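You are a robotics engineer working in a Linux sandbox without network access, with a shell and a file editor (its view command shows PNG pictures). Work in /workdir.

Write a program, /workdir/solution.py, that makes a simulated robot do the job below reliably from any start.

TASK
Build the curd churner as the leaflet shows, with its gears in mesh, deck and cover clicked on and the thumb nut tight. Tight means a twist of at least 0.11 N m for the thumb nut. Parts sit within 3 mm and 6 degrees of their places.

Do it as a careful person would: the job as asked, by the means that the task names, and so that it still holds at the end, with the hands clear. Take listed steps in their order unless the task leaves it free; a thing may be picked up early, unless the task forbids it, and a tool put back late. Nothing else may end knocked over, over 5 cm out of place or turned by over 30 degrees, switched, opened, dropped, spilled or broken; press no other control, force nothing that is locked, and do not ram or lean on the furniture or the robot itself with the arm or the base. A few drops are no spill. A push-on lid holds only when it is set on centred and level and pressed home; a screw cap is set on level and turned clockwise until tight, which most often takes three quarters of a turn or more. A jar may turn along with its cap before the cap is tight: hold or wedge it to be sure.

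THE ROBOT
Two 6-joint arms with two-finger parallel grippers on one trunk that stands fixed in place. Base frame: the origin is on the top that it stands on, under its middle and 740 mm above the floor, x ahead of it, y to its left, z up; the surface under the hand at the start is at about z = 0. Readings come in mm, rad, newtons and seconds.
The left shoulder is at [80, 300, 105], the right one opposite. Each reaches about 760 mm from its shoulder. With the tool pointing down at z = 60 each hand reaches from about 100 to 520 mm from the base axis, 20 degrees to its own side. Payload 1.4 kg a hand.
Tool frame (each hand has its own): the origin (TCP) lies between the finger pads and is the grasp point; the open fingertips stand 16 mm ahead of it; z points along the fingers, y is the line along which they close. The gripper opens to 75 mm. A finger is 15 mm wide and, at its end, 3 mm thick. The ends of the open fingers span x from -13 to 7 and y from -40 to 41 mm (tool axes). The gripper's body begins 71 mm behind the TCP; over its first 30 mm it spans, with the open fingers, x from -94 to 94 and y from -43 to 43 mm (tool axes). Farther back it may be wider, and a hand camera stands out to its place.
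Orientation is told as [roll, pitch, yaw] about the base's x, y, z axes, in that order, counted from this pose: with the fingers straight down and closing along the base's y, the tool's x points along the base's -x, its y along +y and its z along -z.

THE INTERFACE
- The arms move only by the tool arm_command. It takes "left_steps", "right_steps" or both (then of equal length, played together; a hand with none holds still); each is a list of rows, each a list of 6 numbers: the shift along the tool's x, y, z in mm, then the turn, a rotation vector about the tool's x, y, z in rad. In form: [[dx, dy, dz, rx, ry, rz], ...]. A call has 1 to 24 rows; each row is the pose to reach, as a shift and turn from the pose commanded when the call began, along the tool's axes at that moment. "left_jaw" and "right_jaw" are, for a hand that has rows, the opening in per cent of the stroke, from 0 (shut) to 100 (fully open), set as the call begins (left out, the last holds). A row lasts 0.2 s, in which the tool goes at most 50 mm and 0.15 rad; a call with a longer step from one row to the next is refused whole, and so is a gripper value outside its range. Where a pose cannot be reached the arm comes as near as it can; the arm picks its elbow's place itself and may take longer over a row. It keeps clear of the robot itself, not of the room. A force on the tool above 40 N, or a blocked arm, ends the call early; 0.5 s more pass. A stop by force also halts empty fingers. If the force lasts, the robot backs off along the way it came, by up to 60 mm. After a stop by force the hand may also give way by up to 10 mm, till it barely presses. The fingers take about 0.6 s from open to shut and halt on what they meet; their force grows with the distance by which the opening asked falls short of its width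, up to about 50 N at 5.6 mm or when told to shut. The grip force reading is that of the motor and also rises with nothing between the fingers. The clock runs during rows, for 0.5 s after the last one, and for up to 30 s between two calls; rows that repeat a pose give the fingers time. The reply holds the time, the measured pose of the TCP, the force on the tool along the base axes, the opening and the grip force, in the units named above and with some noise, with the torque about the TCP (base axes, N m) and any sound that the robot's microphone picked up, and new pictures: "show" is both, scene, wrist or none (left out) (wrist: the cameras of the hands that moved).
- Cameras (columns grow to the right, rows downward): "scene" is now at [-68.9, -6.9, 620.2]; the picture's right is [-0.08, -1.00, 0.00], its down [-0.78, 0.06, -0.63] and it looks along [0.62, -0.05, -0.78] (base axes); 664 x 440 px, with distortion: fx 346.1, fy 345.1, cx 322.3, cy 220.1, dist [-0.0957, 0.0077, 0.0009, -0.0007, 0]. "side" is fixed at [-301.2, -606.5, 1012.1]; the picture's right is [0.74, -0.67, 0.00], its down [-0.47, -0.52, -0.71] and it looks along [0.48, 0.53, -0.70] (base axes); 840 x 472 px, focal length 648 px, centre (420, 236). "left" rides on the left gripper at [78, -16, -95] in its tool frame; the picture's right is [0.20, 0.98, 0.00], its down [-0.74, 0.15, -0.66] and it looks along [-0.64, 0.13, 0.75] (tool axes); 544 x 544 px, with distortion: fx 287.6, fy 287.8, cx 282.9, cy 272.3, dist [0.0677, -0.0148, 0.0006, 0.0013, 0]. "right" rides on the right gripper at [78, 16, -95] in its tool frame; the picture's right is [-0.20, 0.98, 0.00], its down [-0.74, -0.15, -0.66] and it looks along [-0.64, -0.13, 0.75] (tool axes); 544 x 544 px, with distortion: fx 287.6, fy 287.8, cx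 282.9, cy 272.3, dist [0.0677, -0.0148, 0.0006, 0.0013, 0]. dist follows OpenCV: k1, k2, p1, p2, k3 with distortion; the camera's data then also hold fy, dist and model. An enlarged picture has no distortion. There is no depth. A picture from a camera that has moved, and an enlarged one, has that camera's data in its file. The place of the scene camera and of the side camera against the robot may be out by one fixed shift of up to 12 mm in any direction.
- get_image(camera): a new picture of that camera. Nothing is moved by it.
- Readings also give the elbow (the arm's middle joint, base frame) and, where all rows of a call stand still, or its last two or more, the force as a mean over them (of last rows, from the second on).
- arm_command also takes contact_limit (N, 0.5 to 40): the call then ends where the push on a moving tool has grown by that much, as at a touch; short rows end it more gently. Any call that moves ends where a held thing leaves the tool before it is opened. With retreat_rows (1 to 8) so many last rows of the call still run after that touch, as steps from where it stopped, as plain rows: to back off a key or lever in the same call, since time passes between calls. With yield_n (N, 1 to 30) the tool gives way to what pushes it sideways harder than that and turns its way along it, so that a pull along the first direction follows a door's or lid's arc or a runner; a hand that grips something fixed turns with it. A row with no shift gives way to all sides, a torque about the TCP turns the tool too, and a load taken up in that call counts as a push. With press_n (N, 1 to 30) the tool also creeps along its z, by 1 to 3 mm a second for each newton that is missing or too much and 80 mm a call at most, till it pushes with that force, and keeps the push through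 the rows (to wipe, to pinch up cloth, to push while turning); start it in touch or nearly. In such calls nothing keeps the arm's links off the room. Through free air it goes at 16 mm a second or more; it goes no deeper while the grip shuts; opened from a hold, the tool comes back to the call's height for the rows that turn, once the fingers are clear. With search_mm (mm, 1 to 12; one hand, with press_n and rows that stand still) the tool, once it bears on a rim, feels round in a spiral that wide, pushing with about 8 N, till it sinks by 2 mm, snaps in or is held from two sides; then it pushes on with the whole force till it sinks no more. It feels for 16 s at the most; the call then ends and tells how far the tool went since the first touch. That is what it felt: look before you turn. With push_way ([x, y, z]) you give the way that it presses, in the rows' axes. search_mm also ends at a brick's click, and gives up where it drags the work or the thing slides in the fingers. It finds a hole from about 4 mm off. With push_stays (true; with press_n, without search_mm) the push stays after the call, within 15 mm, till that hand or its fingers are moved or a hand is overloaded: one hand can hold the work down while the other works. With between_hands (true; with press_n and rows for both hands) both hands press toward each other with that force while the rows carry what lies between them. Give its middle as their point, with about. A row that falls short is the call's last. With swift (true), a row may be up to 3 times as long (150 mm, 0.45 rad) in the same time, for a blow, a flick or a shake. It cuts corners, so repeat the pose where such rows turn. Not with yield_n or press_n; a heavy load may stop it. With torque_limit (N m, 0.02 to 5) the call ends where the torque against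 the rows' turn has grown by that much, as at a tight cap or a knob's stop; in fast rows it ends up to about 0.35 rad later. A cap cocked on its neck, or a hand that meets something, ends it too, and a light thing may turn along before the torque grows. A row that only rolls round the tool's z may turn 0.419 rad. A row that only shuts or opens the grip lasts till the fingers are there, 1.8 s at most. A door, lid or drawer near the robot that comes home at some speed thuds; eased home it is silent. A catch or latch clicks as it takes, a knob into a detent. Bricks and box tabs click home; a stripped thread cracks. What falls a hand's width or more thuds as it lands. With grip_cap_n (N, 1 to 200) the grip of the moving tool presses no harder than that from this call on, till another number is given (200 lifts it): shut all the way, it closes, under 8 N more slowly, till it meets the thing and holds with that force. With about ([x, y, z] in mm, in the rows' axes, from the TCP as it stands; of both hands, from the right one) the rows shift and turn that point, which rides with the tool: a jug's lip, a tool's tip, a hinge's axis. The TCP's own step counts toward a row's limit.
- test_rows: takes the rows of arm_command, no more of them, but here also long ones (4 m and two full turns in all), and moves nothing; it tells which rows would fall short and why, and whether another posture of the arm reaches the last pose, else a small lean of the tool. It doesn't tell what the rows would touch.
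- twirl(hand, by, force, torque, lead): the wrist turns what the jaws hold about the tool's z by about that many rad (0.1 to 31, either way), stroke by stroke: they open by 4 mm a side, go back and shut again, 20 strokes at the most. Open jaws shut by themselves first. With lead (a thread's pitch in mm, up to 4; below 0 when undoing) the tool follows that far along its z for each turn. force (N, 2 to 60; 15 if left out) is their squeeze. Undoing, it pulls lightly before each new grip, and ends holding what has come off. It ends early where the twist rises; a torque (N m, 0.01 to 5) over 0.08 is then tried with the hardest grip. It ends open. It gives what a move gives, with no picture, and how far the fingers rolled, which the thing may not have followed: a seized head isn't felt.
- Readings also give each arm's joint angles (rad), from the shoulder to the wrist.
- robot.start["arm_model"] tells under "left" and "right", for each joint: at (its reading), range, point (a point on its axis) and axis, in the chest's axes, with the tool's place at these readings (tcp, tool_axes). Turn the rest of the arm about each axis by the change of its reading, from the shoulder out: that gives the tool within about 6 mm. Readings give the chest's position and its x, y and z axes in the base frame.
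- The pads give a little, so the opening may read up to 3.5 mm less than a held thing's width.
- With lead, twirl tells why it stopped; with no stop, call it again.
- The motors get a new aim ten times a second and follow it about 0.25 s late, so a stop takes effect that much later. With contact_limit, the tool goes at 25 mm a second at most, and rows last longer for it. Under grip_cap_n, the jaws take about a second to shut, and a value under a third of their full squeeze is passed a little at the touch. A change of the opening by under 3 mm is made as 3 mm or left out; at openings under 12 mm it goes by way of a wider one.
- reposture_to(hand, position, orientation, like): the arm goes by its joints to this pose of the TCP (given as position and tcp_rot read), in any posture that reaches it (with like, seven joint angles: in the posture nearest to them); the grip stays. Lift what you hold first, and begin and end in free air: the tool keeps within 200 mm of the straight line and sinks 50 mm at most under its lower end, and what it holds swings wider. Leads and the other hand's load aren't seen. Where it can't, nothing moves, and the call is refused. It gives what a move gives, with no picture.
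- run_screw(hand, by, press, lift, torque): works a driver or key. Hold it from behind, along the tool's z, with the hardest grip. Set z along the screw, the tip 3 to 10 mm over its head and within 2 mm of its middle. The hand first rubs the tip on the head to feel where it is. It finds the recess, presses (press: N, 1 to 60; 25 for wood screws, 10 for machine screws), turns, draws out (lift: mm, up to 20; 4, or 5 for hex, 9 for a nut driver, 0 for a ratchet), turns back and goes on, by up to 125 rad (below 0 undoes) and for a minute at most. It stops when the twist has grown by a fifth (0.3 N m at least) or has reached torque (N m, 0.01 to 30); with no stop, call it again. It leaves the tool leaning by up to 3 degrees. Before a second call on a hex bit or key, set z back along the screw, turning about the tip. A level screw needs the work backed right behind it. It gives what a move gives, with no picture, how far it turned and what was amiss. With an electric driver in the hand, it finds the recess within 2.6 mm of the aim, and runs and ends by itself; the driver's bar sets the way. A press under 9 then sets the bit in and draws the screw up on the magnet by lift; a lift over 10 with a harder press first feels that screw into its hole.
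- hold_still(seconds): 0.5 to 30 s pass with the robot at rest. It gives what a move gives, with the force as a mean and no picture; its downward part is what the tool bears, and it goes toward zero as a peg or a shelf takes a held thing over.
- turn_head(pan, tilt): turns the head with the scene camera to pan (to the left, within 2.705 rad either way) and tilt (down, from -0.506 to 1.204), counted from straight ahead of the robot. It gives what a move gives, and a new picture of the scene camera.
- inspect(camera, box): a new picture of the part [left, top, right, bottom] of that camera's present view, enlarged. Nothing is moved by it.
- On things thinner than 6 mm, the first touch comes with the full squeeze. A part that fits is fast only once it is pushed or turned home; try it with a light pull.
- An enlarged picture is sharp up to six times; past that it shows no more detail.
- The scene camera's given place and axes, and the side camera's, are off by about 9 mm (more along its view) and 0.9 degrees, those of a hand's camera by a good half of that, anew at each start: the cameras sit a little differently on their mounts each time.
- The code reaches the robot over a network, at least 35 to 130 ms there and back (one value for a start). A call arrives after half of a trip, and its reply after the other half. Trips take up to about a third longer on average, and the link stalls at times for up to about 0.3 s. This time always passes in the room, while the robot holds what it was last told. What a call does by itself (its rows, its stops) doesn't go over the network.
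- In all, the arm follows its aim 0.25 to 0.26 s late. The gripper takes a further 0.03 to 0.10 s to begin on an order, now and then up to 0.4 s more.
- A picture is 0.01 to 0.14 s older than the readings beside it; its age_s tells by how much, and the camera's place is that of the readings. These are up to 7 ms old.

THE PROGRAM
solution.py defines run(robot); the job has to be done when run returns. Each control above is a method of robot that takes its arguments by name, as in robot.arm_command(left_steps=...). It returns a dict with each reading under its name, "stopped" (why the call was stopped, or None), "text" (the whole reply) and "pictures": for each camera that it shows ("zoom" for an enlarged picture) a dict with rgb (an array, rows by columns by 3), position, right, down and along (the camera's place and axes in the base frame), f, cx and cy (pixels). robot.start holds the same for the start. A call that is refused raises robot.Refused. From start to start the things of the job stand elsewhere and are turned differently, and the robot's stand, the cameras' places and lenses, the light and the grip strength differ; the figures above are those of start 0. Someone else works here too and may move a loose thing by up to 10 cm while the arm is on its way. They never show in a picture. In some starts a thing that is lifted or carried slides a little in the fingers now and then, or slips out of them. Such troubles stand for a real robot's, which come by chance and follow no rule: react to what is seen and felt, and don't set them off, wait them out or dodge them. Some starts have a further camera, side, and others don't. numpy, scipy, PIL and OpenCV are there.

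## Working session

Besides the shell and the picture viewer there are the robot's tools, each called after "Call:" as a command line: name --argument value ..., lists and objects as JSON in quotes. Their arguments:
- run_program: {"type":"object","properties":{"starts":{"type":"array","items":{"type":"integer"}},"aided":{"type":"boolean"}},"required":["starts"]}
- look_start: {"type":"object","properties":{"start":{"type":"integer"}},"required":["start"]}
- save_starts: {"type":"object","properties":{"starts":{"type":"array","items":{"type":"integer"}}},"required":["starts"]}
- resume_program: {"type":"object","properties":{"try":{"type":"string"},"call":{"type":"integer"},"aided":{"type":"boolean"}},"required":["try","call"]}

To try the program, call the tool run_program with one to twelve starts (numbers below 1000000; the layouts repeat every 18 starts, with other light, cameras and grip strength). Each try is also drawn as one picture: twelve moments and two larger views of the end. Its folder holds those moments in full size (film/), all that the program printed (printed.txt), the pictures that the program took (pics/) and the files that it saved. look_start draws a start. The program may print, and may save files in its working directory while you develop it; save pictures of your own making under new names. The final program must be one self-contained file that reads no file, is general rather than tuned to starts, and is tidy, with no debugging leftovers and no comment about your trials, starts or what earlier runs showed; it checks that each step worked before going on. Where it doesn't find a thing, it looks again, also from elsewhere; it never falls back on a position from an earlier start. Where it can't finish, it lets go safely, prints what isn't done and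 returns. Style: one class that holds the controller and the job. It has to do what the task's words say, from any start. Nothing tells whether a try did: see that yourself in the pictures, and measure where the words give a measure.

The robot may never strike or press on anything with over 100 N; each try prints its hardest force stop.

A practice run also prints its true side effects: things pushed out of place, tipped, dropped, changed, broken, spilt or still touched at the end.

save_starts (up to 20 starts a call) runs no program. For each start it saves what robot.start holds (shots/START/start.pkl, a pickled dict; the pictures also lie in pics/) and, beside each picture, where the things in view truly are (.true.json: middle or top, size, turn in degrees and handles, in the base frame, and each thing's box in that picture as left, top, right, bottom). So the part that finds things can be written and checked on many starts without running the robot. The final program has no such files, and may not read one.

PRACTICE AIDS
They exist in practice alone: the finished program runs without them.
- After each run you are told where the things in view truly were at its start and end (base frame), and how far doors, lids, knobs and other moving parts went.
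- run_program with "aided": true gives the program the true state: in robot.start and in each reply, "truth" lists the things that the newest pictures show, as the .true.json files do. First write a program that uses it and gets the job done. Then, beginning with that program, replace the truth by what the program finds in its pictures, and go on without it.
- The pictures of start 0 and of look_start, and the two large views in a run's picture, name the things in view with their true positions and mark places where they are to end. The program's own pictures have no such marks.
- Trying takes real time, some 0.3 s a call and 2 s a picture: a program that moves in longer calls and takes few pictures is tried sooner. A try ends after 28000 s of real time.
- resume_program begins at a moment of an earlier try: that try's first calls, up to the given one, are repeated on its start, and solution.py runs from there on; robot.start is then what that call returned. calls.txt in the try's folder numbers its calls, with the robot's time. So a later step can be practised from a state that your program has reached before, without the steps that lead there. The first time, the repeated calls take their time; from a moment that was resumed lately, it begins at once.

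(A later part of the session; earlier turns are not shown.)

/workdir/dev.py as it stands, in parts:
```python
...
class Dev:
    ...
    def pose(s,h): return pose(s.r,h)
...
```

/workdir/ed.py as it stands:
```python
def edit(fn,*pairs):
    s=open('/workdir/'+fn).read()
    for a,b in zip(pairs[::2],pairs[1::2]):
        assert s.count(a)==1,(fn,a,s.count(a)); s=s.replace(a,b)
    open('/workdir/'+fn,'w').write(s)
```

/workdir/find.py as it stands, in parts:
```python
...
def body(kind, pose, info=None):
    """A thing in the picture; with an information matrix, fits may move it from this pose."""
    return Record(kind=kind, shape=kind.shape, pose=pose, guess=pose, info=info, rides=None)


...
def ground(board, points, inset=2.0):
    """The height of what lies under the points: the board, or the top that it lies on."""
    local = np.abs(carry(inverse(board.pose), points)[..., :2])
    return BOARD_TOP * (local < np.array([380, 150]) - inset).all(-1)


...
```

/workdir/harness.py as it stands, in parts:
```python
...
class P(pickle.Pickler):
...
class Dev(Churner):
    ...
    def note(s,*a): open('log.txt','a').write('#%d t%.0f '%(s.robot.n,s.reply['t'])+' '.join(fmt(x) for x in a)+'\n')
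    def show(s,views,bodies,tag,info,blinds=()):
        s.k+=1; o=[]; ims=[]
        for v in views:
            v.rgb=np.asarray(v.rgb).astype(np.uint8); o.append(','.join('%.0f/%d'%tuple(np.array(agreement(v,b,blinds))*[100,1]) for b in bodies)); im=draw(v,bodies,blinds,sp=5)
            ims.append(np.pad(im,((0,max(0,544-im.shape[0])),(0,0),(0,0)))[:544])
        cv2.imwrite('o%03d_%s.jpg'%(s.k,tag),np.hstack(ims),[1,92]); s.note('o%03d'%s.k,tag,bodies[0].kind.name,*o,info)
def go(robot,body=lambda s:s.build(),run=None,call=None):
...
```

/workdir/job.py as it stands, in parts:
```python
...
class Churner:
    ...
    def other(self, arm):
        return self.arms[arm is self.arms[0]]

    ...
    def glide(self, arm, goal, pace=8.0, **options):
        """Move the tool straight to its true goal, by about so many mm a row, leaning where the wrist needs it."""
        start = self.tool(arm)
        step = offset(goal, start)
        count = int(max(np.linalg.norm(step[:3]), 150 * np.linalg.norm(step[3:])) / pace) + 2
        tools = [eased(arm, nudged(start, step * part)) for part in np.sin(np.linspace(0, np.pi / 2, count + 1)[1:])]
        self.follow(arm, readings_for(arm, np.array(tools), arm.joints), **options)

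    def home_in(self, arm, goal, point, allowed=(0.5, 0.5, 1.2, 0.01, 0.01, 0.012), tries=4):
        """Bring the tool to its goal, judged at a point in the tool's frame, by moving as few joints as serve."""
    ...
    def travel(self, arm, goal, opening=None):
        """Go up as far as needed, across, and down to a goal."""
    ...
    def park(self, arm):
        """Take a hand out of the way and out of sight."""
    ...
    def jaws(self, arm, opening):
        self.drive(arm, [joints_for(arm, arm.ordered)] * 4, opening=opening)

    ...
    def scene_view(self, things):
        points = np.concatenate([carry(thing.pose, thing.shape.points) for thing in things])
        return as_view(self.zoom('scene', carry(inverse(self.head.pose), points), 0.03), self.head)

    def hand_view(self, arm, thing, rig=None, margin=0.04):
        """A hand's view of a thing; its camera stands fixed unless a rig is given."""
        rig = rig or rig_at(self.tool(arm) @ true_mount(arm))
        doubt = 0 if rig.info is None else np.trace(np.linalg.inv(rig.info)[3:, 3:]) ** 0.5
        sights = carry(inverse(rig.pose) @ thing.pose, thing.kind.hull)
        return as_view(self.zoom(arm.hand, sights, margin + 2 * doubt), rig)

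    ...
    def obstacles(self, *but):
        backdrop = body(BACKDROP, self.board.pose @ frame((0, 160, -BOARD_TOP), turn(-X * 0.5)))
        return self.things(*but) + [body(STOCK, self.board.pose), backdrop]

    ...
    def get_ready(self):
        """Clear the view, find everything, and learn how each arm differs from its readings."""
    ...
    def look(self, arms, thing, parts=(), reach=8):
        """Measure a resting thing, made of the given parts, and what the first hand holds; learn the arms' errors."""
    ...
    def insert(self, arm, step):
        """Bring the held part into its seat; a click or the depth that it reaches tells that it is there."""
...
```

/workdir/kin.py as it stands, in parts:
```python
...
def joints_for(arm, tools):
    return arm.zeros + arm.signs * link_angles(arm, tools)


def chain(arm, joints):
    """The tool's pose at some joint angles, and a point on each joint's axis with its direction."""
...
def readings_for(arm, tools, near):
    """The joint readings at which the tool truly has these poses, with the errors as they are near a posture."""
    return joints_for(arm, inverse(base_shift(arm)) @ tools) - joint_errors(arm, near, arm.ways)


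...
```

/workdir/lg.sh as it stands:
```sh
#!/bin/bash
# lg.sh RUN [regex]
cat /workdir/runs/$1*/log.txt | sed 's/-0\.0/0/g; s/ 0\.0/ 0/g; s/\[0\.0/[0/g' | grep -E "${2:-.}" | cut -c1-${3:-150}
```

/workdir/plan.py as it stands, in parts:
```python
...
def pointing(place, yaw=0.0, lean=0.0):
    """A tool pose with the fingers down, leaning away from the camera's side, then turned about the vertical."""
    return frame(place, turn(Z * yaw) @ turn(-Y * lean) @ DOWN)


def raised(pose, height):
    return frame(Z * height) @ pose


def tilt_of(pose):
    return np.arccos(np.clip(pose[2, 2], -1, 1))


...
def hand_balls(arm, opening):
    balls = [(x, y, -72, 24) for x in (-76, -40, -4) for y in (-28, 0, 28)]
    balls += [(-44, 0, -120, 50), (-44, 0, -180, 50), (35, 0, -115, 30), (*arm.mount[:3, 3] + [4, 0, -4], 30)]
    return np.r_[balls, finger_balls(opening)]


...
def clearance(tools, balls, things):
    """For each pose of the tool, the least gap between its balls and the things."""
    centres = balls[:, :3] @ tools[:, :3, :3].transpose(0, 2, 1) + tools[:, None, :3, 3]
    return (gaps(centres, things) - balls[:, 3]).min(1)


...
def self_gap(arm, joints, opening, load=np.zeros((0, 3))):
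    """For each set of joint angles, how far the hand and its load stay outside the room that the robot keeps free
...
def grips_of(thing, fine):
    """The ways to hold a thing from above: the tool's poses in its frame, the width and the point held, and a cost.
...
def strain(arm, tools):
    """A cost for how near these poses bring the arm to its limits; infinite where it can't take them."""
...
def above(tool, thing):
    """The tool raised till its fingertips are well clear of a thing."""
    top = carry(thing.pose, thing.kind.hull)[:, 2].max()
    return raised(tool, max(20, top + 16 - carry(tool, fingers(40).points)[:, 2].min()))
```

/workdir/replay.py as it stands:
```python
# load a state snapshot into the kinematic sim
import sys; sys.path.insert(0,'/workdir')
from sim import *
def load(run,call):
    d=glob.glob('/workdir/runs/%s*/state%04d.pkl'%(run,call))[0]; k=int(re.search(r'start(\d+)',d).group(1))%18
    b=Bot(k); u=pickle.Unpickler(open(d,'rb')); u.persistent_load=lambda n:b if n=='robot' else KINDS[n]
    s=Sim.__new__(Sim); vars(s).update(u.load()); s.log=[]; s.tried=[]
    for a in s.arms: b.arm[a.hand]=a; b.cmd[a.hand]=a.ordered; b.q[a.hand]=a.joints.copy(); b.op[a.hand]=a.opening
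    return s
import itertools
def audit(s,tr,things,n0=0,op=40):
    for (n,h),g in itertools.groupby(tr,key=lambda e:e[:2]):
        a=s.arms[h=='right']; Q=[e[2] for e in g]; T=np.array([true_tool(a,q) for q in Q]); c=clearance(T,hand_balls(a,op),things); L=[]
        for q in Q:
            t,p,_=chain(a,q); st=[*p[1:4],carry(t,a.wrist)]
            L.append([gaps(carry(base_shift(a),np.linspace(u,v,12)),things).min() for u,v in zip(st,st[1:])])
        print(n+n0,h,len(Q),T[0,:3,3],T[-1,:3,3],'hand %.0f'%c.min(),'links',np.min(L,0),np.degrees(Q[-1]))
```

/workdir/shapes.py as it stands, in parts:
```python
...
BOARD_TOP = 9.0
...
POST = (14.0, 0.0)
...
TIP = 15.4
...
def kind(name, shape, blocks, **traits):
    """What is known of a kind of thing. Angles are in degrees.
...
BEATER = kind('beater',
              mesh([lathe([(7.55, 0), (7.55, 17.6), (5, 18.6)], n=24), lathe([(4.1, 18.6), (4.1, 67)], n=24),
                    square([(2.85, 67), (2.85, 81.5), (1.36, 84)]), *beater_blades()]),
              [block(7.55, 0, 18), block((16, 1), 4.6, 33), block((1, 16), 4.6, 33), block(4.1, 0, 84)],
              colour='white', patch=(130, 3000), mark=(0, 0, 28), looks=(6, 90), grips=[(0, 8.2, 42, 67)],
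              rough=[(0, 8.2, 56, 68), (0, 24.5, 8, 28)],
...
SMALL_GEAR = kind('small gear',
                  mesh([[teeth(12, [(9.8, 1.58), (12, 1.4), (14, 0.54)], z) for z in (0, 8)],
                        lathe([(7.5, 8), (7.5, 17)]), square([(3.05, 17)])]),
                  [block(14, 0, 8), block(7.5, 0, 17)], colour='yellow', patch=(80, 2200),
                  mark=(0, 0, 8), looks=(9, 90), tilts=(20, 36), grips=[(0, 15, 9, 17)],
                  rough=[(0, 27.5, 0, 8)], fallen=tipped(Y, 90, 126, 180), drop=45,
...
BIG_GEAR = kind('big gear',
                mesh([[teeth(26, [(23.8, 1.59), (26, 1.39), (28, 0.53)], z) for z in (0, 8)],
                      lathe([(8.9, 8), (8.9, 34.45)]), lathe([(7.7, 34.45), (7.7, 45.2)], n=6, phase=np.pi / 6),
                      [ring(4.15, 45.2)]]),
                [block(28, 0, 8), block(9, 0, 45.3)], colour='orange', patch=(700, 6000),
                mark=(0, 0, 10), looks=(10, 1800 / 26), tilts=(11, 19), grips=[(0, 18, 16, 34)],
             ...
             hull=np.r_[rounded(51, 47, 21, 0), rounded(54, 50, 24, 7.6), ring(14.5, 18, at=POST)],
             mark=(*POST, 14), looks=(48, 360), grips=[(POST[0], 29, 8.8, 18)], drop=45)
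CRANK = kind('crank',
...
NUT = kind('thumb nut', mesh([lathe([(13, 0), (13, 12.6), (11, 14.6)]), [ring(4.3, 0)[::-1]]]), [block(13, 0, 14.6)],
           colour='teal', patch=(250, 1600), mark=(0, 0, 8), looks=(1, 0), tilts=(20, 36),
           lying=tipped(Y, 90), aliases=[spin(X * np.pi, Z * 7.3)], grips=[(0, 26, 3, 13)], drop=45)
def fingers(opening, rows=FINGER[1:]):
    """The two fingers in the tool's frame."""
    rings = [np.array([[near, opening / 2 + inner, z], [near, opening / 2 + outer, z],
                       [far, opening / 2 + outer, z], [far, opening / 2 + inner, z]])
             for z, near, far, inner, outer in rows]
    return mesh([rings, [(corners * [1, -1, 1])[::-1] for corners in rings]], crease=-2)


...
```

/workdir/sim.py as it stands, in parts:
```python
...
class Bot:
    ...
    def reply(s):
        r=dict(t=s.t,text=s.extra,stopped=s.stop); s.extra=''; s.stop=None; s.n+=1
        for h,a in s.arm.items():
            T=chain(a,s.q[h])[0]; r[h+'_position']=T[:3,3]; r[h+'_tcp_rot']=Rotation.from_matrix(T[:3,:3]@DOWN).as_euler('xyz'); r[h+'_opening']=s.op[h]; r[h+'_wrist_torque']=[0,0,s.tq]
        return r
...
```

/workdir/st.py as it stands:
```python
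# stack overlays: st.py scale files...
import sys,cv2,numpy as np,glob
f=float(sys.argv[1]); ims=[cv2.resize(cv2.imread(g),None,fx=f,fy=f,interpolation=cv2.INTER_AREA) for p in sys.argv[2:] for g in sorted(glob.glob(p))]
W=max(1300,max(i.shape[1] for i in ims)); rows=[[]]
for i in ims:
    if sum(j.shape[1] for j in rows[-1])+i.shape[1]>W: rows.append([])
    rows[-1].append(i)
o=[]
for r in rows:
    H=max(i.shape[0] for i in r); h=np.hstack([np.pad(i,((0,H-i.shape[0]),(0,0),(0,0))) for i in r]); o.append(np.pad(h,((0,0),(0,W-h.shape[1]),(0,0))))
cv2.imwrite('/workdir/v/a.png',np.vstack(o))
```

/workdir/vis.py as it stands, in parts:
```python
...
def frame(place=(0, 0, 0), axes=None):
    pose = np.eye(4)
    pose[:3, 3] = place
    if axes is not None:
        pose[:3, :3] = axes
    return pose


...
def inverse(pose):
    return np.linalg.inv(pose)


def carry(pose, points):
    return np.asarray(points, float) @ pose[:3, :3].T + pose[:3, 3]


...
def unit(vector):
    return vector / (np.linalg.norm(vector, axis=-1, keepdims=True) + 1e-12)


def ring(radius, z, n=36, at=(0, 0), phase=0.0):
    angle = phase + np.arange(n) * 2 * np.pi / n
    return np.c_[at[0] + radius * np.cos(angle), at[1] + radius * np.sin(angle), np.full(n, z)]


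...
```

```bash
cd /workdir; cat > solution.py <<'E'
import sys; sys.path.insert(0,'/workdir')
from harness import *
def body_(s):
    step=s.steps[3]
    plan=s.plan([t for t in s.loose if t.kind is step.kind],step); arm,thing=plan.arm,plan.thing
    def rel(tag):
        T=inverse(thing.pose)@s.tool(arm); P=carry(T,fingers(arm.opening).points)
        s.note(tag,'low %.2f'%P[:,2].min(),carry(T,TIP*Z),arm.opening,s.reply[arm.hand+'_contact_force'],arm.ways)
    s.park(s.other(arm)); s.travel(arm,above(plan.tool,thing),plan.width+16); s.look([arm],thing); plan=s.plan([thing],step,plan)
    for h in (0,1):
        s.glide(arm,above(plan.tool,thing)); s.glide(arm,raised(plan.tool,4)); rel('pre'); s.look([arm],thing); rel('looked')
        tool=raised(thing.pose@plan.grip,h); pinch=carry(inverse(plan.grip),plan.pinch)
        s.home_in(arm,tool,pinch,(0.8,0.8,0.8,0.02,0.02,0.03)); rel('homed'); s.look([arm],thing); rel('looked')
        s.jaws(arm,0); rel('shut')
        v=s.hand_view(arm,thing); s.show([v,s.scene_view([thing])],[thing,body(kind('f',fingers(arm.opening),[]),s.tool(arm))],'shut',0)
        s.jaws(arm,31); s.glide(arm,above(plan.tool,thing)); s.look([arm],thing); plan=s.plan([thing],step,plan)
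    # feel the board with the tips
    spot=thing.pose[:3,3]+[45,0,0]; T=frame(spot-thing.pose[:3,3])@thing.pose@plan.grip
    s.glide(arm,above(T,thing)); s.jaws(arm,15); s.glide(arm,raised(T,-5))
    for h in np.arange(-7,-15,-1.5):
        s.glide(arm,raised(T,h),2,free=False); rel('down %.1f'%h)
def run(robot): go(robot,body_,'041_start81',175)
E
```

```text
(no output)
```

Call:
resume_program --try "041_start81" --call 175

```text
start 81: the program ran to its end; ended at 343 s after 44 calls; force stops 0; side effects: ch board is still touched; picture: runs/042_start81/film.png
truly, at the start (base frame, mm): churner beater middle [256.0, 30.0, 51.0], turned -143.0 degrees; small gear middle [250.0, 223.0, 18.0], turned 24.0 degrees; churner beater middle [257.0, 421.0, 51.0], turned 118.0 degrees; small gear middle [205.0, -135.0, 9.0], turned -95.0 degrees; big gear middle [229.0, -243.0, 32.0], turned -56.0 degrees; churner crank middle [189.0, 155.0, 15.0], turned 20.0 degrees; gear deck middle [413.0, 277.0, 43.0], turned -54.0 degrees; gear cover middle [454.0, -126.0, 18.0], turned -140.0 degrees; thumb nut middle [413.0, -305.0, 13.0], turned 25.0 degrees; churner jar middle [345.0, 90.0, 44.0], turned -90.0 degrees; churner work board middle [375.0, 90.0, 12.0], turned -90.0 degrees; purple stock tumbler middle [680.0, -375.0, 45.0], turned 90.0 degrees; churner leaflet middle [652.0, 115.0, 133.0], turned -90.0 degrees; red stock tumbler middle [675.0, -460.0, 45.0], turned 90.0 degrees; blue stock tumbler middle [585.0, 625.0, 45.0], turned 90.0 degrees; yellow stock tumbler middle [685.0, 555.0, 45.0], turned 90.0 degrees
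truly, at the end (base frame, mm): churner beater middle [363.0, 110.0, 58.0], turned 167.0 degrees; small gear middle [252.0, 222.0, 18.0], turned 24.0 degrees; churner beater middle [327.0, 110.0, 58.0], turned 13.0 degrees; small gear middle [205.0, -135.0, 9.0], turned -95.0 degrees; big gear middle [229.0, -243.0, 32.0], turned -56.0 degrees; churner crank middle [189.0, 155.0, 15.0], turned 20.0 degrees; gear deck middle [345.0, 90.0, 107.0], turned -90.0 degrees; gear cover middle [454.0, -126.0, 18.0], turned -140.0 degrees; thumb nut middle [413.0, -305.0, 13.0], turned 25.0 degrees; churner jar middle [345.0, 90.0, 44.0], turned -90.0 degrees; churner work board middle [375.0, 90.0, 12.0], turned -90.0 degrees; churner leaflet middle [652.0, 115.0, 133.0], turned -90.0 degrees
calls 219 real 109
```

```bash
cd /workdir; ./lg.sh 042_start81 '' 150; python st.py 0.8 runs/042_start81/o*shut.jpg
```

```text
#181 t305 o039 look small gear 89/915 65/90 [-1.0 -0.3 1.5 -0.2 0 -0.1 0 0.2 0 0]
#183 t309 pre low 11.87 [0 0.1 12.8] 30.70 [0 -0.1 1.7] [1.0 1.0 1.0 -1.0 1.0 -1.0]
#185 t309 o040 look small gear 86/965 63/101 [-0.4 -0.3 0.2 0 0 -0.1 0.1 -0.1 0 0]
#185 t309 looked low 11.93 [-0.7 0 12.9] 30.70 [0 -0.1 1.7] [1.0 1.0 1.0 -1.0 1.0 -1.0]
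#187 t312 homed low 9.02 [0.7 -0.4 10.0] 30.70 [-1.1 -0.7 -2.3] [1.0 -1.0 1.0 -1.0 1.0 -1.0]
#189 t312 o041 look small gear 87/1012 70/107 [-0.1 -0.2 0 0 0 0 -0.2 0 0 0.1]
#189 t312 looked low 8.99 [0.8 -0.7 10.0] 30.70 [-1.1 -0.7 -2.3] [1.0 -1.0 1.0 -1.0 1.0 -1.0]
#190 t314 shut low 11.19 [-0.2 -0.3 12.1] 13.00 [-0.4 -0.6 0.6] [1.0 -1.0 -1.0 1.0 1.0 -1.0]
#192 t314 o042 shut small gear 41/973,61/302 34/227,25/238 0
#196 t318 o043 look small gear 89/918 67/80 [-0.5 0 0.2 0 0.1 0 0.6 0 0 0.1]
#198 t321 pre low 13.02 [0.4 0.5 14.0] 31.00 [-0.8 -1.5 1.8] [-1.0 1.0 1.0 -1.0 1.0 -1.0]
#200 t321 o044 look small gear 86/988 63/114 [0.1 0.1 0.2 0.1 -0.1 0 0.1 0 0 0]
#200 t321 looked low 13.33 [0.7 0.7 14.4] 31.00 [-0.8 -1.5 1.8] [-1.0 1.0 1.0 -1.0 1.0 -1.0]
#201 t323 homed low 9.10 [0.2 0.1 10.2] 31.00 [-1.6 -0.1 0.8] [-1.0 1.0 1.0 -1.0 1.0 1.0]
#203 t323 o045 look small gear 87/1007 65/100 [-0.1 0 0 0 0 0 -0.1 -0.1 0 0]
#203 t323 looked low 8.97 [0.3 0.3 10.0] 31.00 [-1.6 -0.1 0.8] [-1.0 1.0 1.0 -1.0 1.0 1.0]
#204 t326 shut low 10.89 [1.1 -1.3 11.8] 13.00 [-0.7 1.6 0.9] [-1.0 1.0 -1.0 -1.0 -1.0 1.0]
#206 t326 o046 shut small gear 41/987,61/288 21/238,19/240 0
#210 t329 o047 look small gear 89/915 64/105 [0 0 0.2 0 0 0.1 1.3 -0.8 0 0.5]
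#214 t336 down -7.0 low 2.03 [41.1 -18.0 3.0] 14.90 [3.6 0.1 4.6] [1.0 1.0 1.0 -1.0 -1.0 1.0]
#215 t337 down -8.5 low 1.93 [41.0 -18.0 2.9] 14.90 [2.5 -0.3 3.6] [1.0 1.0 1.0 -1.0 -1.0 1.0]
#216 t338 down -10.0 low 1.84 [40.8 -18.2 2.8] 14.90 [3.3 0.4 6.7] [1.0 1.0 1.0 -1.0 -1.0 1.0]
#217 t340 down -11.5 low 1.64 [40.9 -18.0 2.6] 14.90 [0.8 0.2 8.5] [1.0 1.0 1.0 -1.0 -1.0 1.0]
#218 t341 down -13.0 low 1.54 [40.8 -18.2 2.5] 14.90 [-1.1 1.6 8.6] [1.0 1.0 1.0 -1.0 -1.0 1.0]
#219 t343 down -14.5 low 1.54 [40.8 -18.3 2.5] 14.90 [0.1 2.0 8.6] [1.0 1.0 1.0 -1.0 -1.0 1.0]
```

View /workdir/v/a.png

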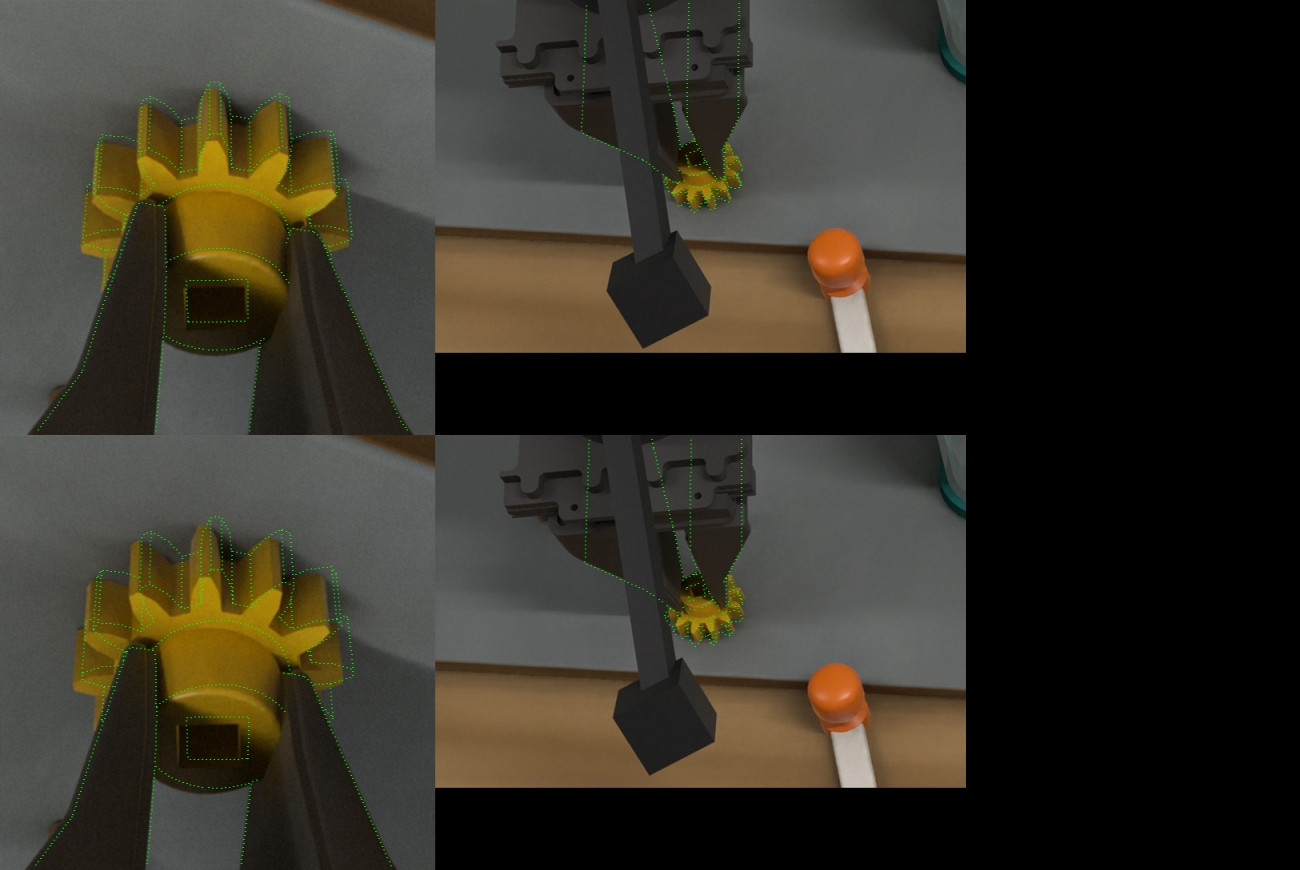

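```bash
cd /workdir; cat > solution.py <<'E'
import sys; sys.path.insert(0,'/workdir')
from harness import *
def body_(s):
    s.get_ready()
    for arm in s.arms:
        thing=min((t for t in s.loose if t.kind in(SMALL_GEAR,NUT,BIG_GEAR,BEATER) and tilt_of(t.pose)<.03 and t.pose[2,3]>5),key=lambda t:abs(np.linalg.norm((t.pose[:3,3]-arm.points[0])[:2])-260))
        way=unit((thing.pose[:3,3]-arm.points[0])*[1,1,0]); yaw=np.arctan2(way[1],way[0])
        spots=thing.pose[:3,3]+np.r_[ring(45,0,16),ring(60,0,16)]; spots=spots[ground(s.board,spots,15)>0]
        tools=np.array([pointing(p,yaw,.2)@frame(-TIP*Z) for p in spots]); spot=spots[clearance(tools,hand_balls(arm,20),s.obstacles()).argmax()]
        out=[]
        for lean in (0,.3,.6):
            T=pointing(spot,yaw,lean)@frame(-TIP*Z); low=lambda T:carry(T,fingers(arm.opening).points)[:,2].min()-BOARD_TOP
            s.travel(arm,raised(T,30),20); T=raised(T,-low(T)); s.glide(arm,raised(T,7))
            try: s.look([arm],thing)
            except Trouble: pass
            s.glide(arm,raised(T,-5),1,free=False); a=low(s.tool(arm))
            try: s.look([arm],thing)
            except Trouble: pass
            out.append('%.1f/%.1f'%(a,low(s.tool(arm)))); s.glide(arm,raised(T,30))
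        print(arm.hand,thing.kind.name,*out); s.park(arm)
def run(robot): go(robot,body_)
E
```

```text
(no output)
```

Call:
run_program --starts '[81,72,85,80]'

```text
start 81: the program ran to its end; ended at 220 s after 97 calls; force stops 0; side effects: none; picture: runs/043_start81/film.png
truly, at the start (base frame, mm): churner beater middle [256.0, 30.0, 51.0], turned -143.0 degrees; small gear middle [250.0, 223.0, 18.0], turned 24.0 degrees; churner beater middle [257.0, 421.0, 51.0], turned 118.0 degrees; small gear middle [205.0, -135.0, 9.0], turned -95.0 degrees; big gear middle [229.0, -243.0, 32.0], turned -56.0 degrees; churner crank middle [189.0, 155.0, 15.0], turned 20.0 degrees; gear deck middle [413.0, 277.0, 43.0], turned -54.0 degrees; gear cover middle [454.0, -126.0, 18.0], turned -140.0 degrees; thumb nut middle [413.0, -305.0, 13.0], turned 25.0 degrees; churner jar middle [345.0, 90.0, 44.0], turned -90.0 degrees; churner work board middle [375.0, 90.0, 12.0], turned -90.0 degrees; purple stock tumbler middle [680.0, -375.0, 45.0], turned 90.0 degrees; churner leaflet middle [652.0, 115.0, 133.0], turned -90.0 degrees; red stock tumbler middle [675.0, -460.0, 45.0], turned 90.0 degrees; blue stock tumbler middle [585.0, 625.0, 45.0], turned 90.0 degrees; yellow stock tumbler middle [685.0, 555.0, 45.0], turned 90.0 degrees
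truly, at the end (base frame, mm): churner beater middle [256.0, 30.0, 51.0], turned -143.0 degrees; small gear middle [250.0, 223.0, 18.0], turned 24.0 degrees; churner beater middle [257.0, 421.0, 51.0], turned 118.0 degrees; small gear middle [205.0, -135.0, 9.0], turned -95.0 degrees; big gear middle [229.0, -243.0, 32.0], turned -56.0 degrees; churner crank middle [189.0, 155.0, 15.0], turned 20.0 degrees; gear deck middle [413.0, 277.0, 43.0], turned -54.0 degrees; gear cover middle [454.0, -126.0, 18.0], turned -140.0 degrees; thumb nut middle [413.0, -305.0, 13.0], turned 25.0 degrees
left beater 0.9/1.3 0.7/1.2 1.4/1.4
right big gear 0.8/1.0 0.8/1.2 0.9/1.2
calls 97 real 363

start 72: the program ran to its end; ended at 222 s after 98 calls; force stops 0; side effects: none; picture: runs/043_start72/film.png
truly, at the start (base frame, mm): churner beater middle [257.0, 190.0, 51.0], turned 103.0 degrees; small gear middle [216.0, -131.0, 14.0], turned -146.0 degrees; churner beater middle [276.0, 260.0, 51.0], turned 71.0 degrees; small gear middle [210.0, -4.0, 9.0], turned -151.0 degrees; big gear middle [308.0, -275.0, 32.0], turned -134.0 degrees; churner crank middle [295.0, 344.0, 24.0], turned 93.0 degrees; gear deck middle [464.0, 263.0, 43.0], turned 75.0 degrees; gear cover middle [378.0, -132.0, 18.0], turned -174.0 degrees; thumb nut middle [423.0, -295.0, 17.0], turned -177.0 degrees; churner jar middle [345.0, 40.0, 44.0], turned -90.0 degrees; churner work board middle [375.0, 40.0, 12.0], turned -90.0 degrees; purple stock tumbler middle [680.0, -425.0, 45.0], turned 90.0 degrees; blue stock tumbler middle [585.0, 575.0, 45.0], turned 90.0 degrees; churner leaflet middle [652.0, -38.0, 133.0], turned -90.0 degrees; red stock tumbler middle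 [675.0, -510.0, 45.0], turned 90.0 degrees; yellow stock tumbler middle [685.0, 505.0, 45.0], turned 90.0 degrees
truly, at the end (base frame, mm): churner beater middle [257.0, 190.0, 51.0], turned 103.0 degrees; small gear middle [215.0, -131.0, 13.0], turned -146.0 degrees; churner beater middle [276.0, 260.0, 51.0], turned 71.0 degrees; small gear middle [210.0, -4.0, 9.0], turned -151.0 degrees; big gear middle [308.0, -275.0, 32.0], turned -134.0 degrees; churner crank middle [295.0, 344.0, 24.0], turned 93.0 degrees; gear deck middle [464.0, 263.0, 43.0], turned 75.0 degrees; gear cover middle [378.0, -132.0, 18.0], turned -174.0 degrees; thumb nut middle [423.0, -295.0, 17.0], turned -177.0 degrees
left beater 0.2/0.7 0.5/0.7 12.1/12.1
right big gear 1.0/1.1 1.1/1.3 1.1/1.1
calls 98 real 372

start 85: the program ran to its end; ended at 220 s after 99 calls; force stops 0; side effects: none; picture: runs/043_start85/film.png
truly, at the start (base frame, mm): churner beater middle [290.0, 353.0, 51.0], turned -20.0 degrees; small gear middle [215.0, -191.0, 14.0], turned -141.0 degrees; churner beater middle [234.0, -115.0, 51.0], turned 57.0 degrees; small gear middle [247.0, -369.0, 18.0], turned -138.0 degrees; big gear middle [242.0, -29.0, 32.0], turned 111.0 degrees; churner crank middle [232.0, 247.0, 24.0], turned -82.0 degrees; gear deck middle [390.0, 150.0, 43.0], turned 28.0 degrees; gear cover middle [436.0, -151.0, 18.0], turned -80.0 degrees; thumb nut middle [452.0, -280.0, 17.0], turned -108.0 degrees; churner jar middle [345.0, -10.0, 44.0], turned -90.0 degrees; blue stock tumbler middle [585.0, 525.0, 45.0], turned 90.0 degrees; churner work board middle [375.0, -10.0, 12.0], turned -90.0 degrees; yellow stock tumbler middle [685.0,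 455.0, 45.0], turned 90.0 degrees; purple stock tumbler middle [680.0, -475.0, 45.0], turned 90.0 degrees; churner leaflet middle [639.0, -11.0, 133.0], turned -90.0 degrees; green stock tumbler middle [670.0, 540.0, 45.0], turned 90.0 degrees
truly, at the end (base frame, mm): churner beater middle [290.0, 353.0, 51.0], turned -20.0 degrees; small gear middle [215.0, -191.0, 13.0], turned -141.0 degrees; churner beater middle [234.0, -115.0, 51.0], turned 57.0 degrees; small gear middle [247.0, -369.0, 18.0], turned -138.0 degrees; big gear middle [242.0, -29.0, 32.0], turned 111.0 degrees; churner crank middle [232.0, 247.0, 24.0], turned -82.0 degrees; gear deck middle [390.0, 150.0, 43.0], turned 28.0 degrees; gear cover middle [436.0, -151.0, 18.0], turned -80.0 degrees; thumb nut middle [452.0, -280.0, 17.0], turned -108.0 degrees
left beater 0.9/1.0 0.3/0.8 11.4/11.4
right beater 0.7/0.8 0.1/0.5 0.4/0.7
calls 99 real 370

start 80: the program ran to its end; ended at 241 s after 102 calls; force stops 0; side effects: none; picture: runs/043_start80/film.png
truly, at the start (base frame, mm): churner beater middle [261.0, 103.0, 51.0], turned 46.0 degrees; small gear middle [235.0, 188.0, 18.0], turned 163.0 degrees; churner beater middle [239.0, 394.0, 51.0], turned 47.0 degrees; small gear middle [231.0, 35.0, 18.0], turned -132.0 degrees; big gear middle [244.0, -200.0, 32.0], turned 36.0 degrees; churner crank middle [210.0, 278.0, 21.0], turned -19.0 degrees; gear deck middle [342.0, 272.0, 43.0], turned 69.0 degrees; gear cover middle [374.0, -134.0, 18.0], turned -29.0 degrees; thumb nut middle [469.0, -247.0, 17.0], turned -50.0 degrees; churner jar middle [345.0, 90.0, 44.0], turned -90.0 degrees; churner work board middle [375.0, 90.0, 12.0], turned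 -90.0 degrees; purple stock tumbler middle [680.0, -375.0, 45.0], turned 90.0 degrees; churner leaflet middle [648.0, 90.0, 133.0], turned -90.0 degrees; red stock tumbler middle [675.0, -460.0, 45.0], turned 90.0 degrees; blue stock tumbler middle [585.0, 625.0, 45.0], turned 90.0 degrees; yellow stock tumbler middle [685.0, 555.0, 45.0], turned 90.0 degrees
truly, at the end (base frame, mm): churner beater middle [261.0, 103.0, 51.0], turned 46.0 degrees; small gear middle [235.0, 188.0, 18.0], turned 163.0 degrees; churner beater middle [239.0, 394.0, 51.0], turned 47.0 degrees; small gear middle [231.0, 35.0, 18.0], turned -132.0 degrees; big gear middle [244.0, -200.0, 32.0], turned 36.0 degrees; churner crank middle [210.0, 278.0, 21.0], turned -19.0 degrees; gear deck middle [342.0, 272.0, 43.0], turned 69.0 degrees; gear cover middle [374.0, -134.0, 18.0], turned -29.0 degrees; thumb nut middle [469.0, -247.0, 17.0], turned -50.0 degrees
left beater 0.6/0.9 1.1/1.0 0.6/0.6
right big gear 0.8/1.2 1.3/1.6 1.1/1.4
calls 102 real 428
```

```bash
cd /workdir; python - <<'E'
from ed import edit
edit('shapes.py','grips=[(0, 15, 9, 17)]','grips=[(0, 15, 11, 17)]','grips=[(POST[0], 29, 8.8, 18)]','grips=[(POST[0], 29, 9.3, 18)]')
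E
./lg.sh 041_start87 '' 200 | sed -n '/^#86/,$p' | head -24; ./lg.sh 036_start69 'STEP bea|found bea|SETDOWN|ROUTE|gripped' | head -12; for k in 74 75 76 82 86; do ./lg.sh 041_start$k 'STEP bea.*False|SETDOWN|ROUTE' | tr '\n' ';'; echo; done; python st.py 0.7 $(ls runs/041_start87/o0*.jpg | tail -1)
```

```text
#86 t193 o018 seat beater 59/500 62/375 70/263 [0 0.2 0.2 -0.1 0 0.6 61.5 61.8 61.6 23.3]
#86 t193 SNAP
#86 t193 STEP beater left False 87.02 8.20 126.00
#90 t202 o019 look beater 62/363 49/78 [1.6 -0.3 -2.0 0 -0.9 0 -0.2 -0.5 1.4 -0.6]
#90 t202 TROUBLE there is no way to take the beater
#93 t209 SHORT ached as far as the arm can: row 4 (row 4: the arm would meet the robot's body; short by 8.0 mm and 0.122 rad)
#94 t210 TROUBLE the left hand does not get through
#97 t215 SHORT ached as far as the arm can: row 2 (row 2: the arm would meet the robot's body; short by 5.0 mm and 052 rad)
#98 t216 TROUBLE the left hand does not get through
#98 t216 
During handling of the above exception, another exception occurred:
Traceback (most recent call last):
  File "/workdir/harness.py", line 54, in go
    try: body(s)
         ~~~~^^^
  File "/workdir/harness.py", line 48, in <lambda>
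    def go(robot,body=lambda s:s.build(),run=None,call=None):
                               ~~~~~~~^^
  File "/workdir/job.py", line 934, in build
    self.carry_out(step)
    ~~~~~~~~~~~~~~^^^^^^
  File "/workdir/job.py", line 912, in carry_out
    self.quota(step)  # dev
    ~~~~~~~~~~^^^^^^
#19 t24 found beater 0.79 [151.4 322.1 15.9] 90.30
#19 t24 found beater 0.72 [224.6 186.0 51.0] 01
#41 t136 STEP beater left True 3.30 8.20 20.00
#52 t155 gripped 6.70 8.20
#84 t194 STEP beater left False 64.01 8.20 126.00
#97 t214 gripped 6.70 8.20
#100 t215 SETDOWN [332.7 304.0 26.4] 92.96
#120 t248 found beater 0.82 [321.9 267.4 25.0] 89.94
#120 t248 STEP beater left False 7.20 8.20 60.00
#130 t280 gripped 6.50 8.20
#132 t282 SETDOWN [423.4 303.8 9.0] 00
#139 t298 STEP beater left True 2.74 8.20 15.00
#83 t186 STEP beater left False 53.96 24.50 120.00;#95 t204 SETDOWN [302.7 -111.8 21.4] 90.53;#117 t248 STEP beater right False 6.40 8.20 48.00;#130 t279 SETDOWN [315.0 -80.2 9.0] 00;
#41 t128 STEP beater left False 12.70 8.20 60.00;#57 t155 SETDOWN [412.9 315.6 9.0] 00;#110 t229 STEP beater left False 51.87 8.20 108.00;#122 t247 SETDOWN [375.1 138.3 25.0] 90.05;#140 t281 STEP beater left False 5.68 8.20 60.00;#152 t310 SETDOWN [412.9 315.6 9.0] 00;
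#41 t135 STEP beater left False 5.92 8.20 60.00;#52 t151 SETDOWN [303.4 355.9 9.0] 00;#103 t225 STEP beater right False 7.55 8.20 60.00;#119 t261 SETDOWN [265.1 -144.2 9.0] 00;
#81 t190 STEP beater left False 53.98 24.50 96.00;#94 t209 SETDOWN [377.6 208.0 21.6] 90.17;#112 t244 STEP beater left False 7.20 8.20 60.00;#124 t274 SETDOWN [396.6 420.1 9.0] 00;
#85 t186 STEP beater left False 58.83 24.50 102.00;#96 t202 SETDOWN [397.6 390.7 21.7] 90.96;#114 t234 STEP beater left False 5.69 8.20 48.00;#127 t262 SETDOWN [360.1 377.2 9.0] 00;#370 t628 SETDOWN [380.1 377.4 9.0] 00;
```

View /workdir/runs/041_start87/film.png

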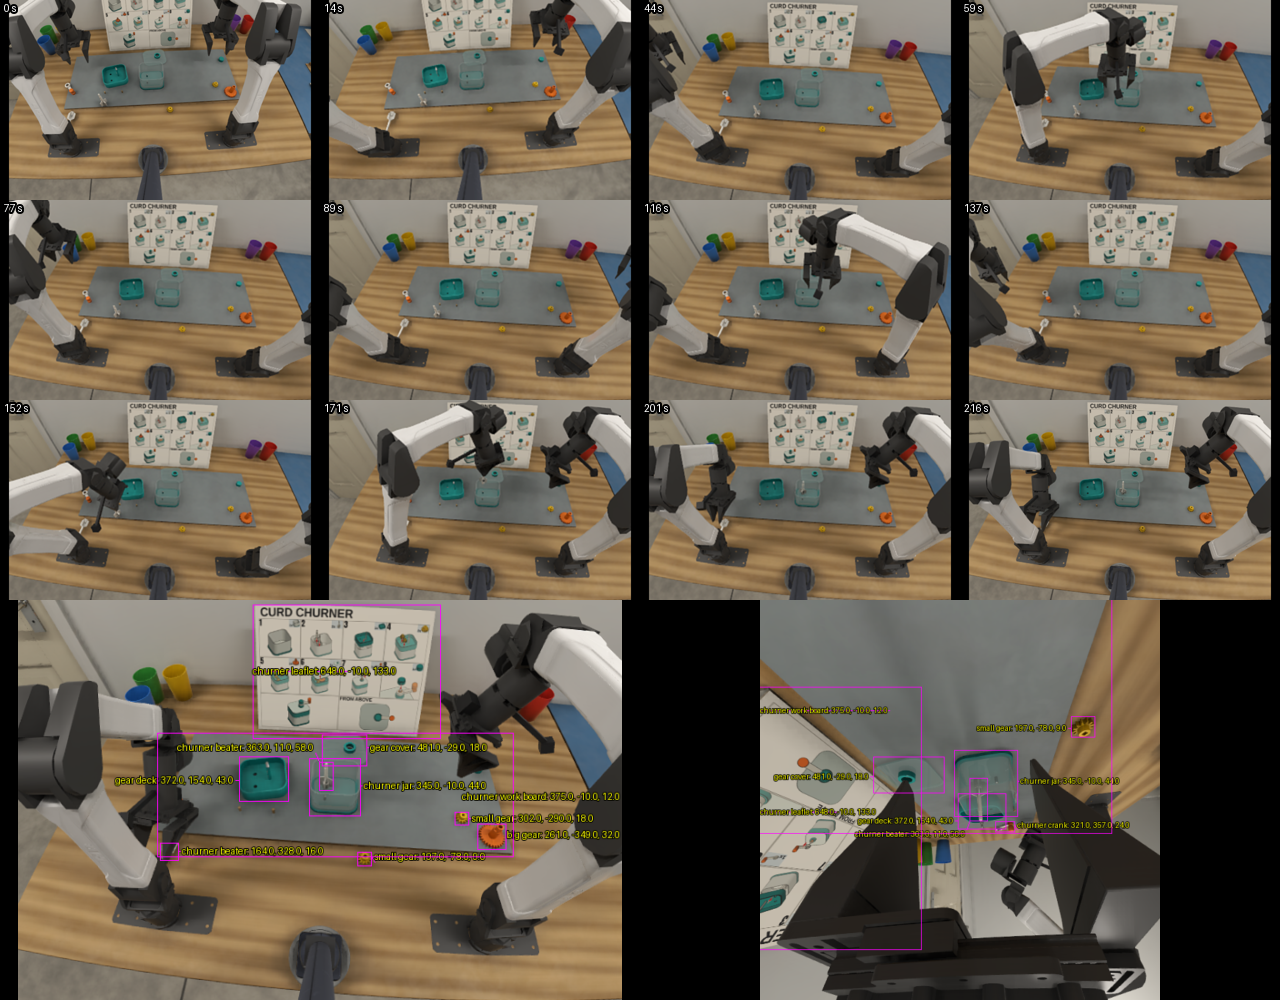

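```bash
cd /workdir; cat > q1.py <<'E'
from replay import *
s=load('041_start87',86); th=[t for t in s.loose if t.kind is BEATER][0]
print(np.round(th.pose,2)); print(np.degrees(s.arms[0].limits))
BEATER.rough.append((0,32,8,28))
g=grips_of(th,False); picks=th.pose@g.poses
for arm in s.arms:
  for w in np.unique(g.widths):
    m=(g.widths==w)&np.isfinite(g.costs); st=strain(arm,picks); 
    c1=clearance(picks,hand_balls(arm,w+16),[th,s.board]); c2=clearance(picks,hand_balls(arm,w+16),s.obstacles(th))
    ok=m&np.isfinite(st)&(c1>-.33)&(c2>2); print(arm.hand,w,m.sum(),(m&np.isfinite(st)).sum(),ok.sum())
    if ok.any():
        q=readings_for(arm,picks[ok],arm.joints); sg=self_gap(arm,q,w+16); sg2=self_gap(arm,readings_for(arm,raised(picks[ok],35),arm.joints),w+16)
        for i in np.argsort(-np.minimum(sg,sg2))[:5]: print('   ',picks[ok][i][:3,3],np.round(picks[ok][i][:3,2],2)*100,'gap %.0f %.0f strain %.1f'%(sg[i],sg2[i],st[ok][i]),np.degrees(q[i]))
E
python q1.py
```

```text
[[ -0.   -0.1  -1.  204.4]
 [  0.   -1.    0.1 330.4]
 [ -1.   -0.    0.   16. ]
 [  0.    0.    0.    1. ]]
[[-148.  -88.    2.  -88.    2. -118.]
 [ 173.  118.  175.   88.  178.  118.]]
left 8.2 147 71 71
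    [150.1 336.7  26.3] [-59.   7. -81.] gap 1 2 strain 2.2 [ -3.6  14.2 131.1  71.4  95.5  -9.8]
    [155.  336.2  27. ] [-50.   6. -86.] gap -2 2 strain 2.0 [ -4.    8.8 132.6  69.4  94.7 -10.7]
    [149.1 336.8  27. ] [-50.   6. -86.] gap -6 -2 strain 2.2 [ -4.2   7.6 134.   69.1  94.9 -10.9]
    [147.1 337.1  23.5] [-50.   6. -86.] gap -7 -3 strain 2.3 [ -4.4   7.8 134.8  68.1  94.9 -11. ]
    [153.9 336.3  27.6] [-41.   5. -91.] gap -9 -2 strain 2.0 [ -4.7   2.  135.6  67.1  94.1 -11.9]
left 24.5 0 0 0
left 32.0 84 42 27
    [190.4 332.1  27.8] [-31.   4. -95.] gap 11 15 strain 0.9 [ -3.6   3.4 130.5  65.   92.7 -11.3]
    [189.2 332.2  24. ] [-31.   4. -95.] gap 9 13 strain 0.9 [ -3.6   3.6 131.3  64.   92.7 -11.3]
    [189.2 332.2  28.2] [-21.   2. -98.] gap 2 9 strain 0.9 [ -4.4  -3.2 134.2  62.   91.8 -12.3]
    [188.3 332.3  24.3] [-21.   2. -98.] gap 1 8 strain 0.9 [ -4.4  -2.9 134.9  61.   91.8 -12.4]
    [187.9 332.4  28.4] [-11.   1. -99.] gap -7 3 strain 0.9 [ -5.3 -10.  137.8  59.2  90.8 -13.5]
right 8.2 147 0 0
right 24.5 0 0 0
right 32.0 84 0 0
```

```bash
cd /workdir; cat > q2.py <<'E'
from replay import *
s=load('041_start87',86); th=[t for t in s.loose if t.kind is BEATER][0]
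plan=s.plan([th],s.steps[1]); arm=plan.arm; print(plan.cost,plan.width)
tr=[]; s.robot.trace=lambda h,q: tr.append((s.robot.n,h,q.copy(),joints_for(arm,s.robot.cmd[h])))
dr=s.drive
def drive(a,aims,opening=None,**o):
    if a is arm: print('drive',np.round(self_gap(a,np.array(aims),max(a.opening,opening or 0))).astype(int), chain(a,np.array(aims)[-1])[0][:3,3], np.degrees(aims[-1]))
    return dr(a,aims,opening,**o)
s.drive=drive
s.travel(arm,above(plan.tool,th),plan.width+16); s.jaws(arm,arm.opening+14); print('park'); s.park(arm)
print(arm.sag*1000,arm.stick*1000)
E
python q2.py; ls -t *.py | head -20 | tr '\n' ' '
```

```text
87.02412281124685 8.2
drive [158 155 152 147 141 133 124 114 103  91  80  68  57  47  38  29  23  17  13  11  10] [170.2 329.9  86.3] [ -2.5   3.6 123.   83.6  96.6  -7.6]
drive [7 4 2 2] [152.1 329.6  62.5] [ -3.9   9.4 127.9  80.   95.3 -10.1]
drive [2 2 2 2] [152.2 329.6  62.6] [ -3.9   9.4 127.9  80.   95.3 -10.1]
park
drive [ 9 13 15] [176.  328.7  65.5] [ -3.1  13.2 122.   81.7  95.2  -9.3]
drive [ 16  16  17  19  21  23  25  28  31  34  38  42  46  50  54  59  63  68  72  76  80  84  88  92  95  98 101 103 105 107 109 110 111 112 112 112] [-20.7 601.3 236.4] [-105.2   -2.3   82.4   72.5   89.7    0.2]
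[-0.2 -0.8  0.4 -0.5 -0.7  0.6] [ 4.6 10.7  9.2  6.5  4.4  5.1]
q2.py q1.py shapes.py solution.py t3d.py job.py find.py t3c.py t3b.py t3.py t20.py au.py replay.py vis.py plan.py kin.py ed.py sc2.py sc4.py sc3.py 
```

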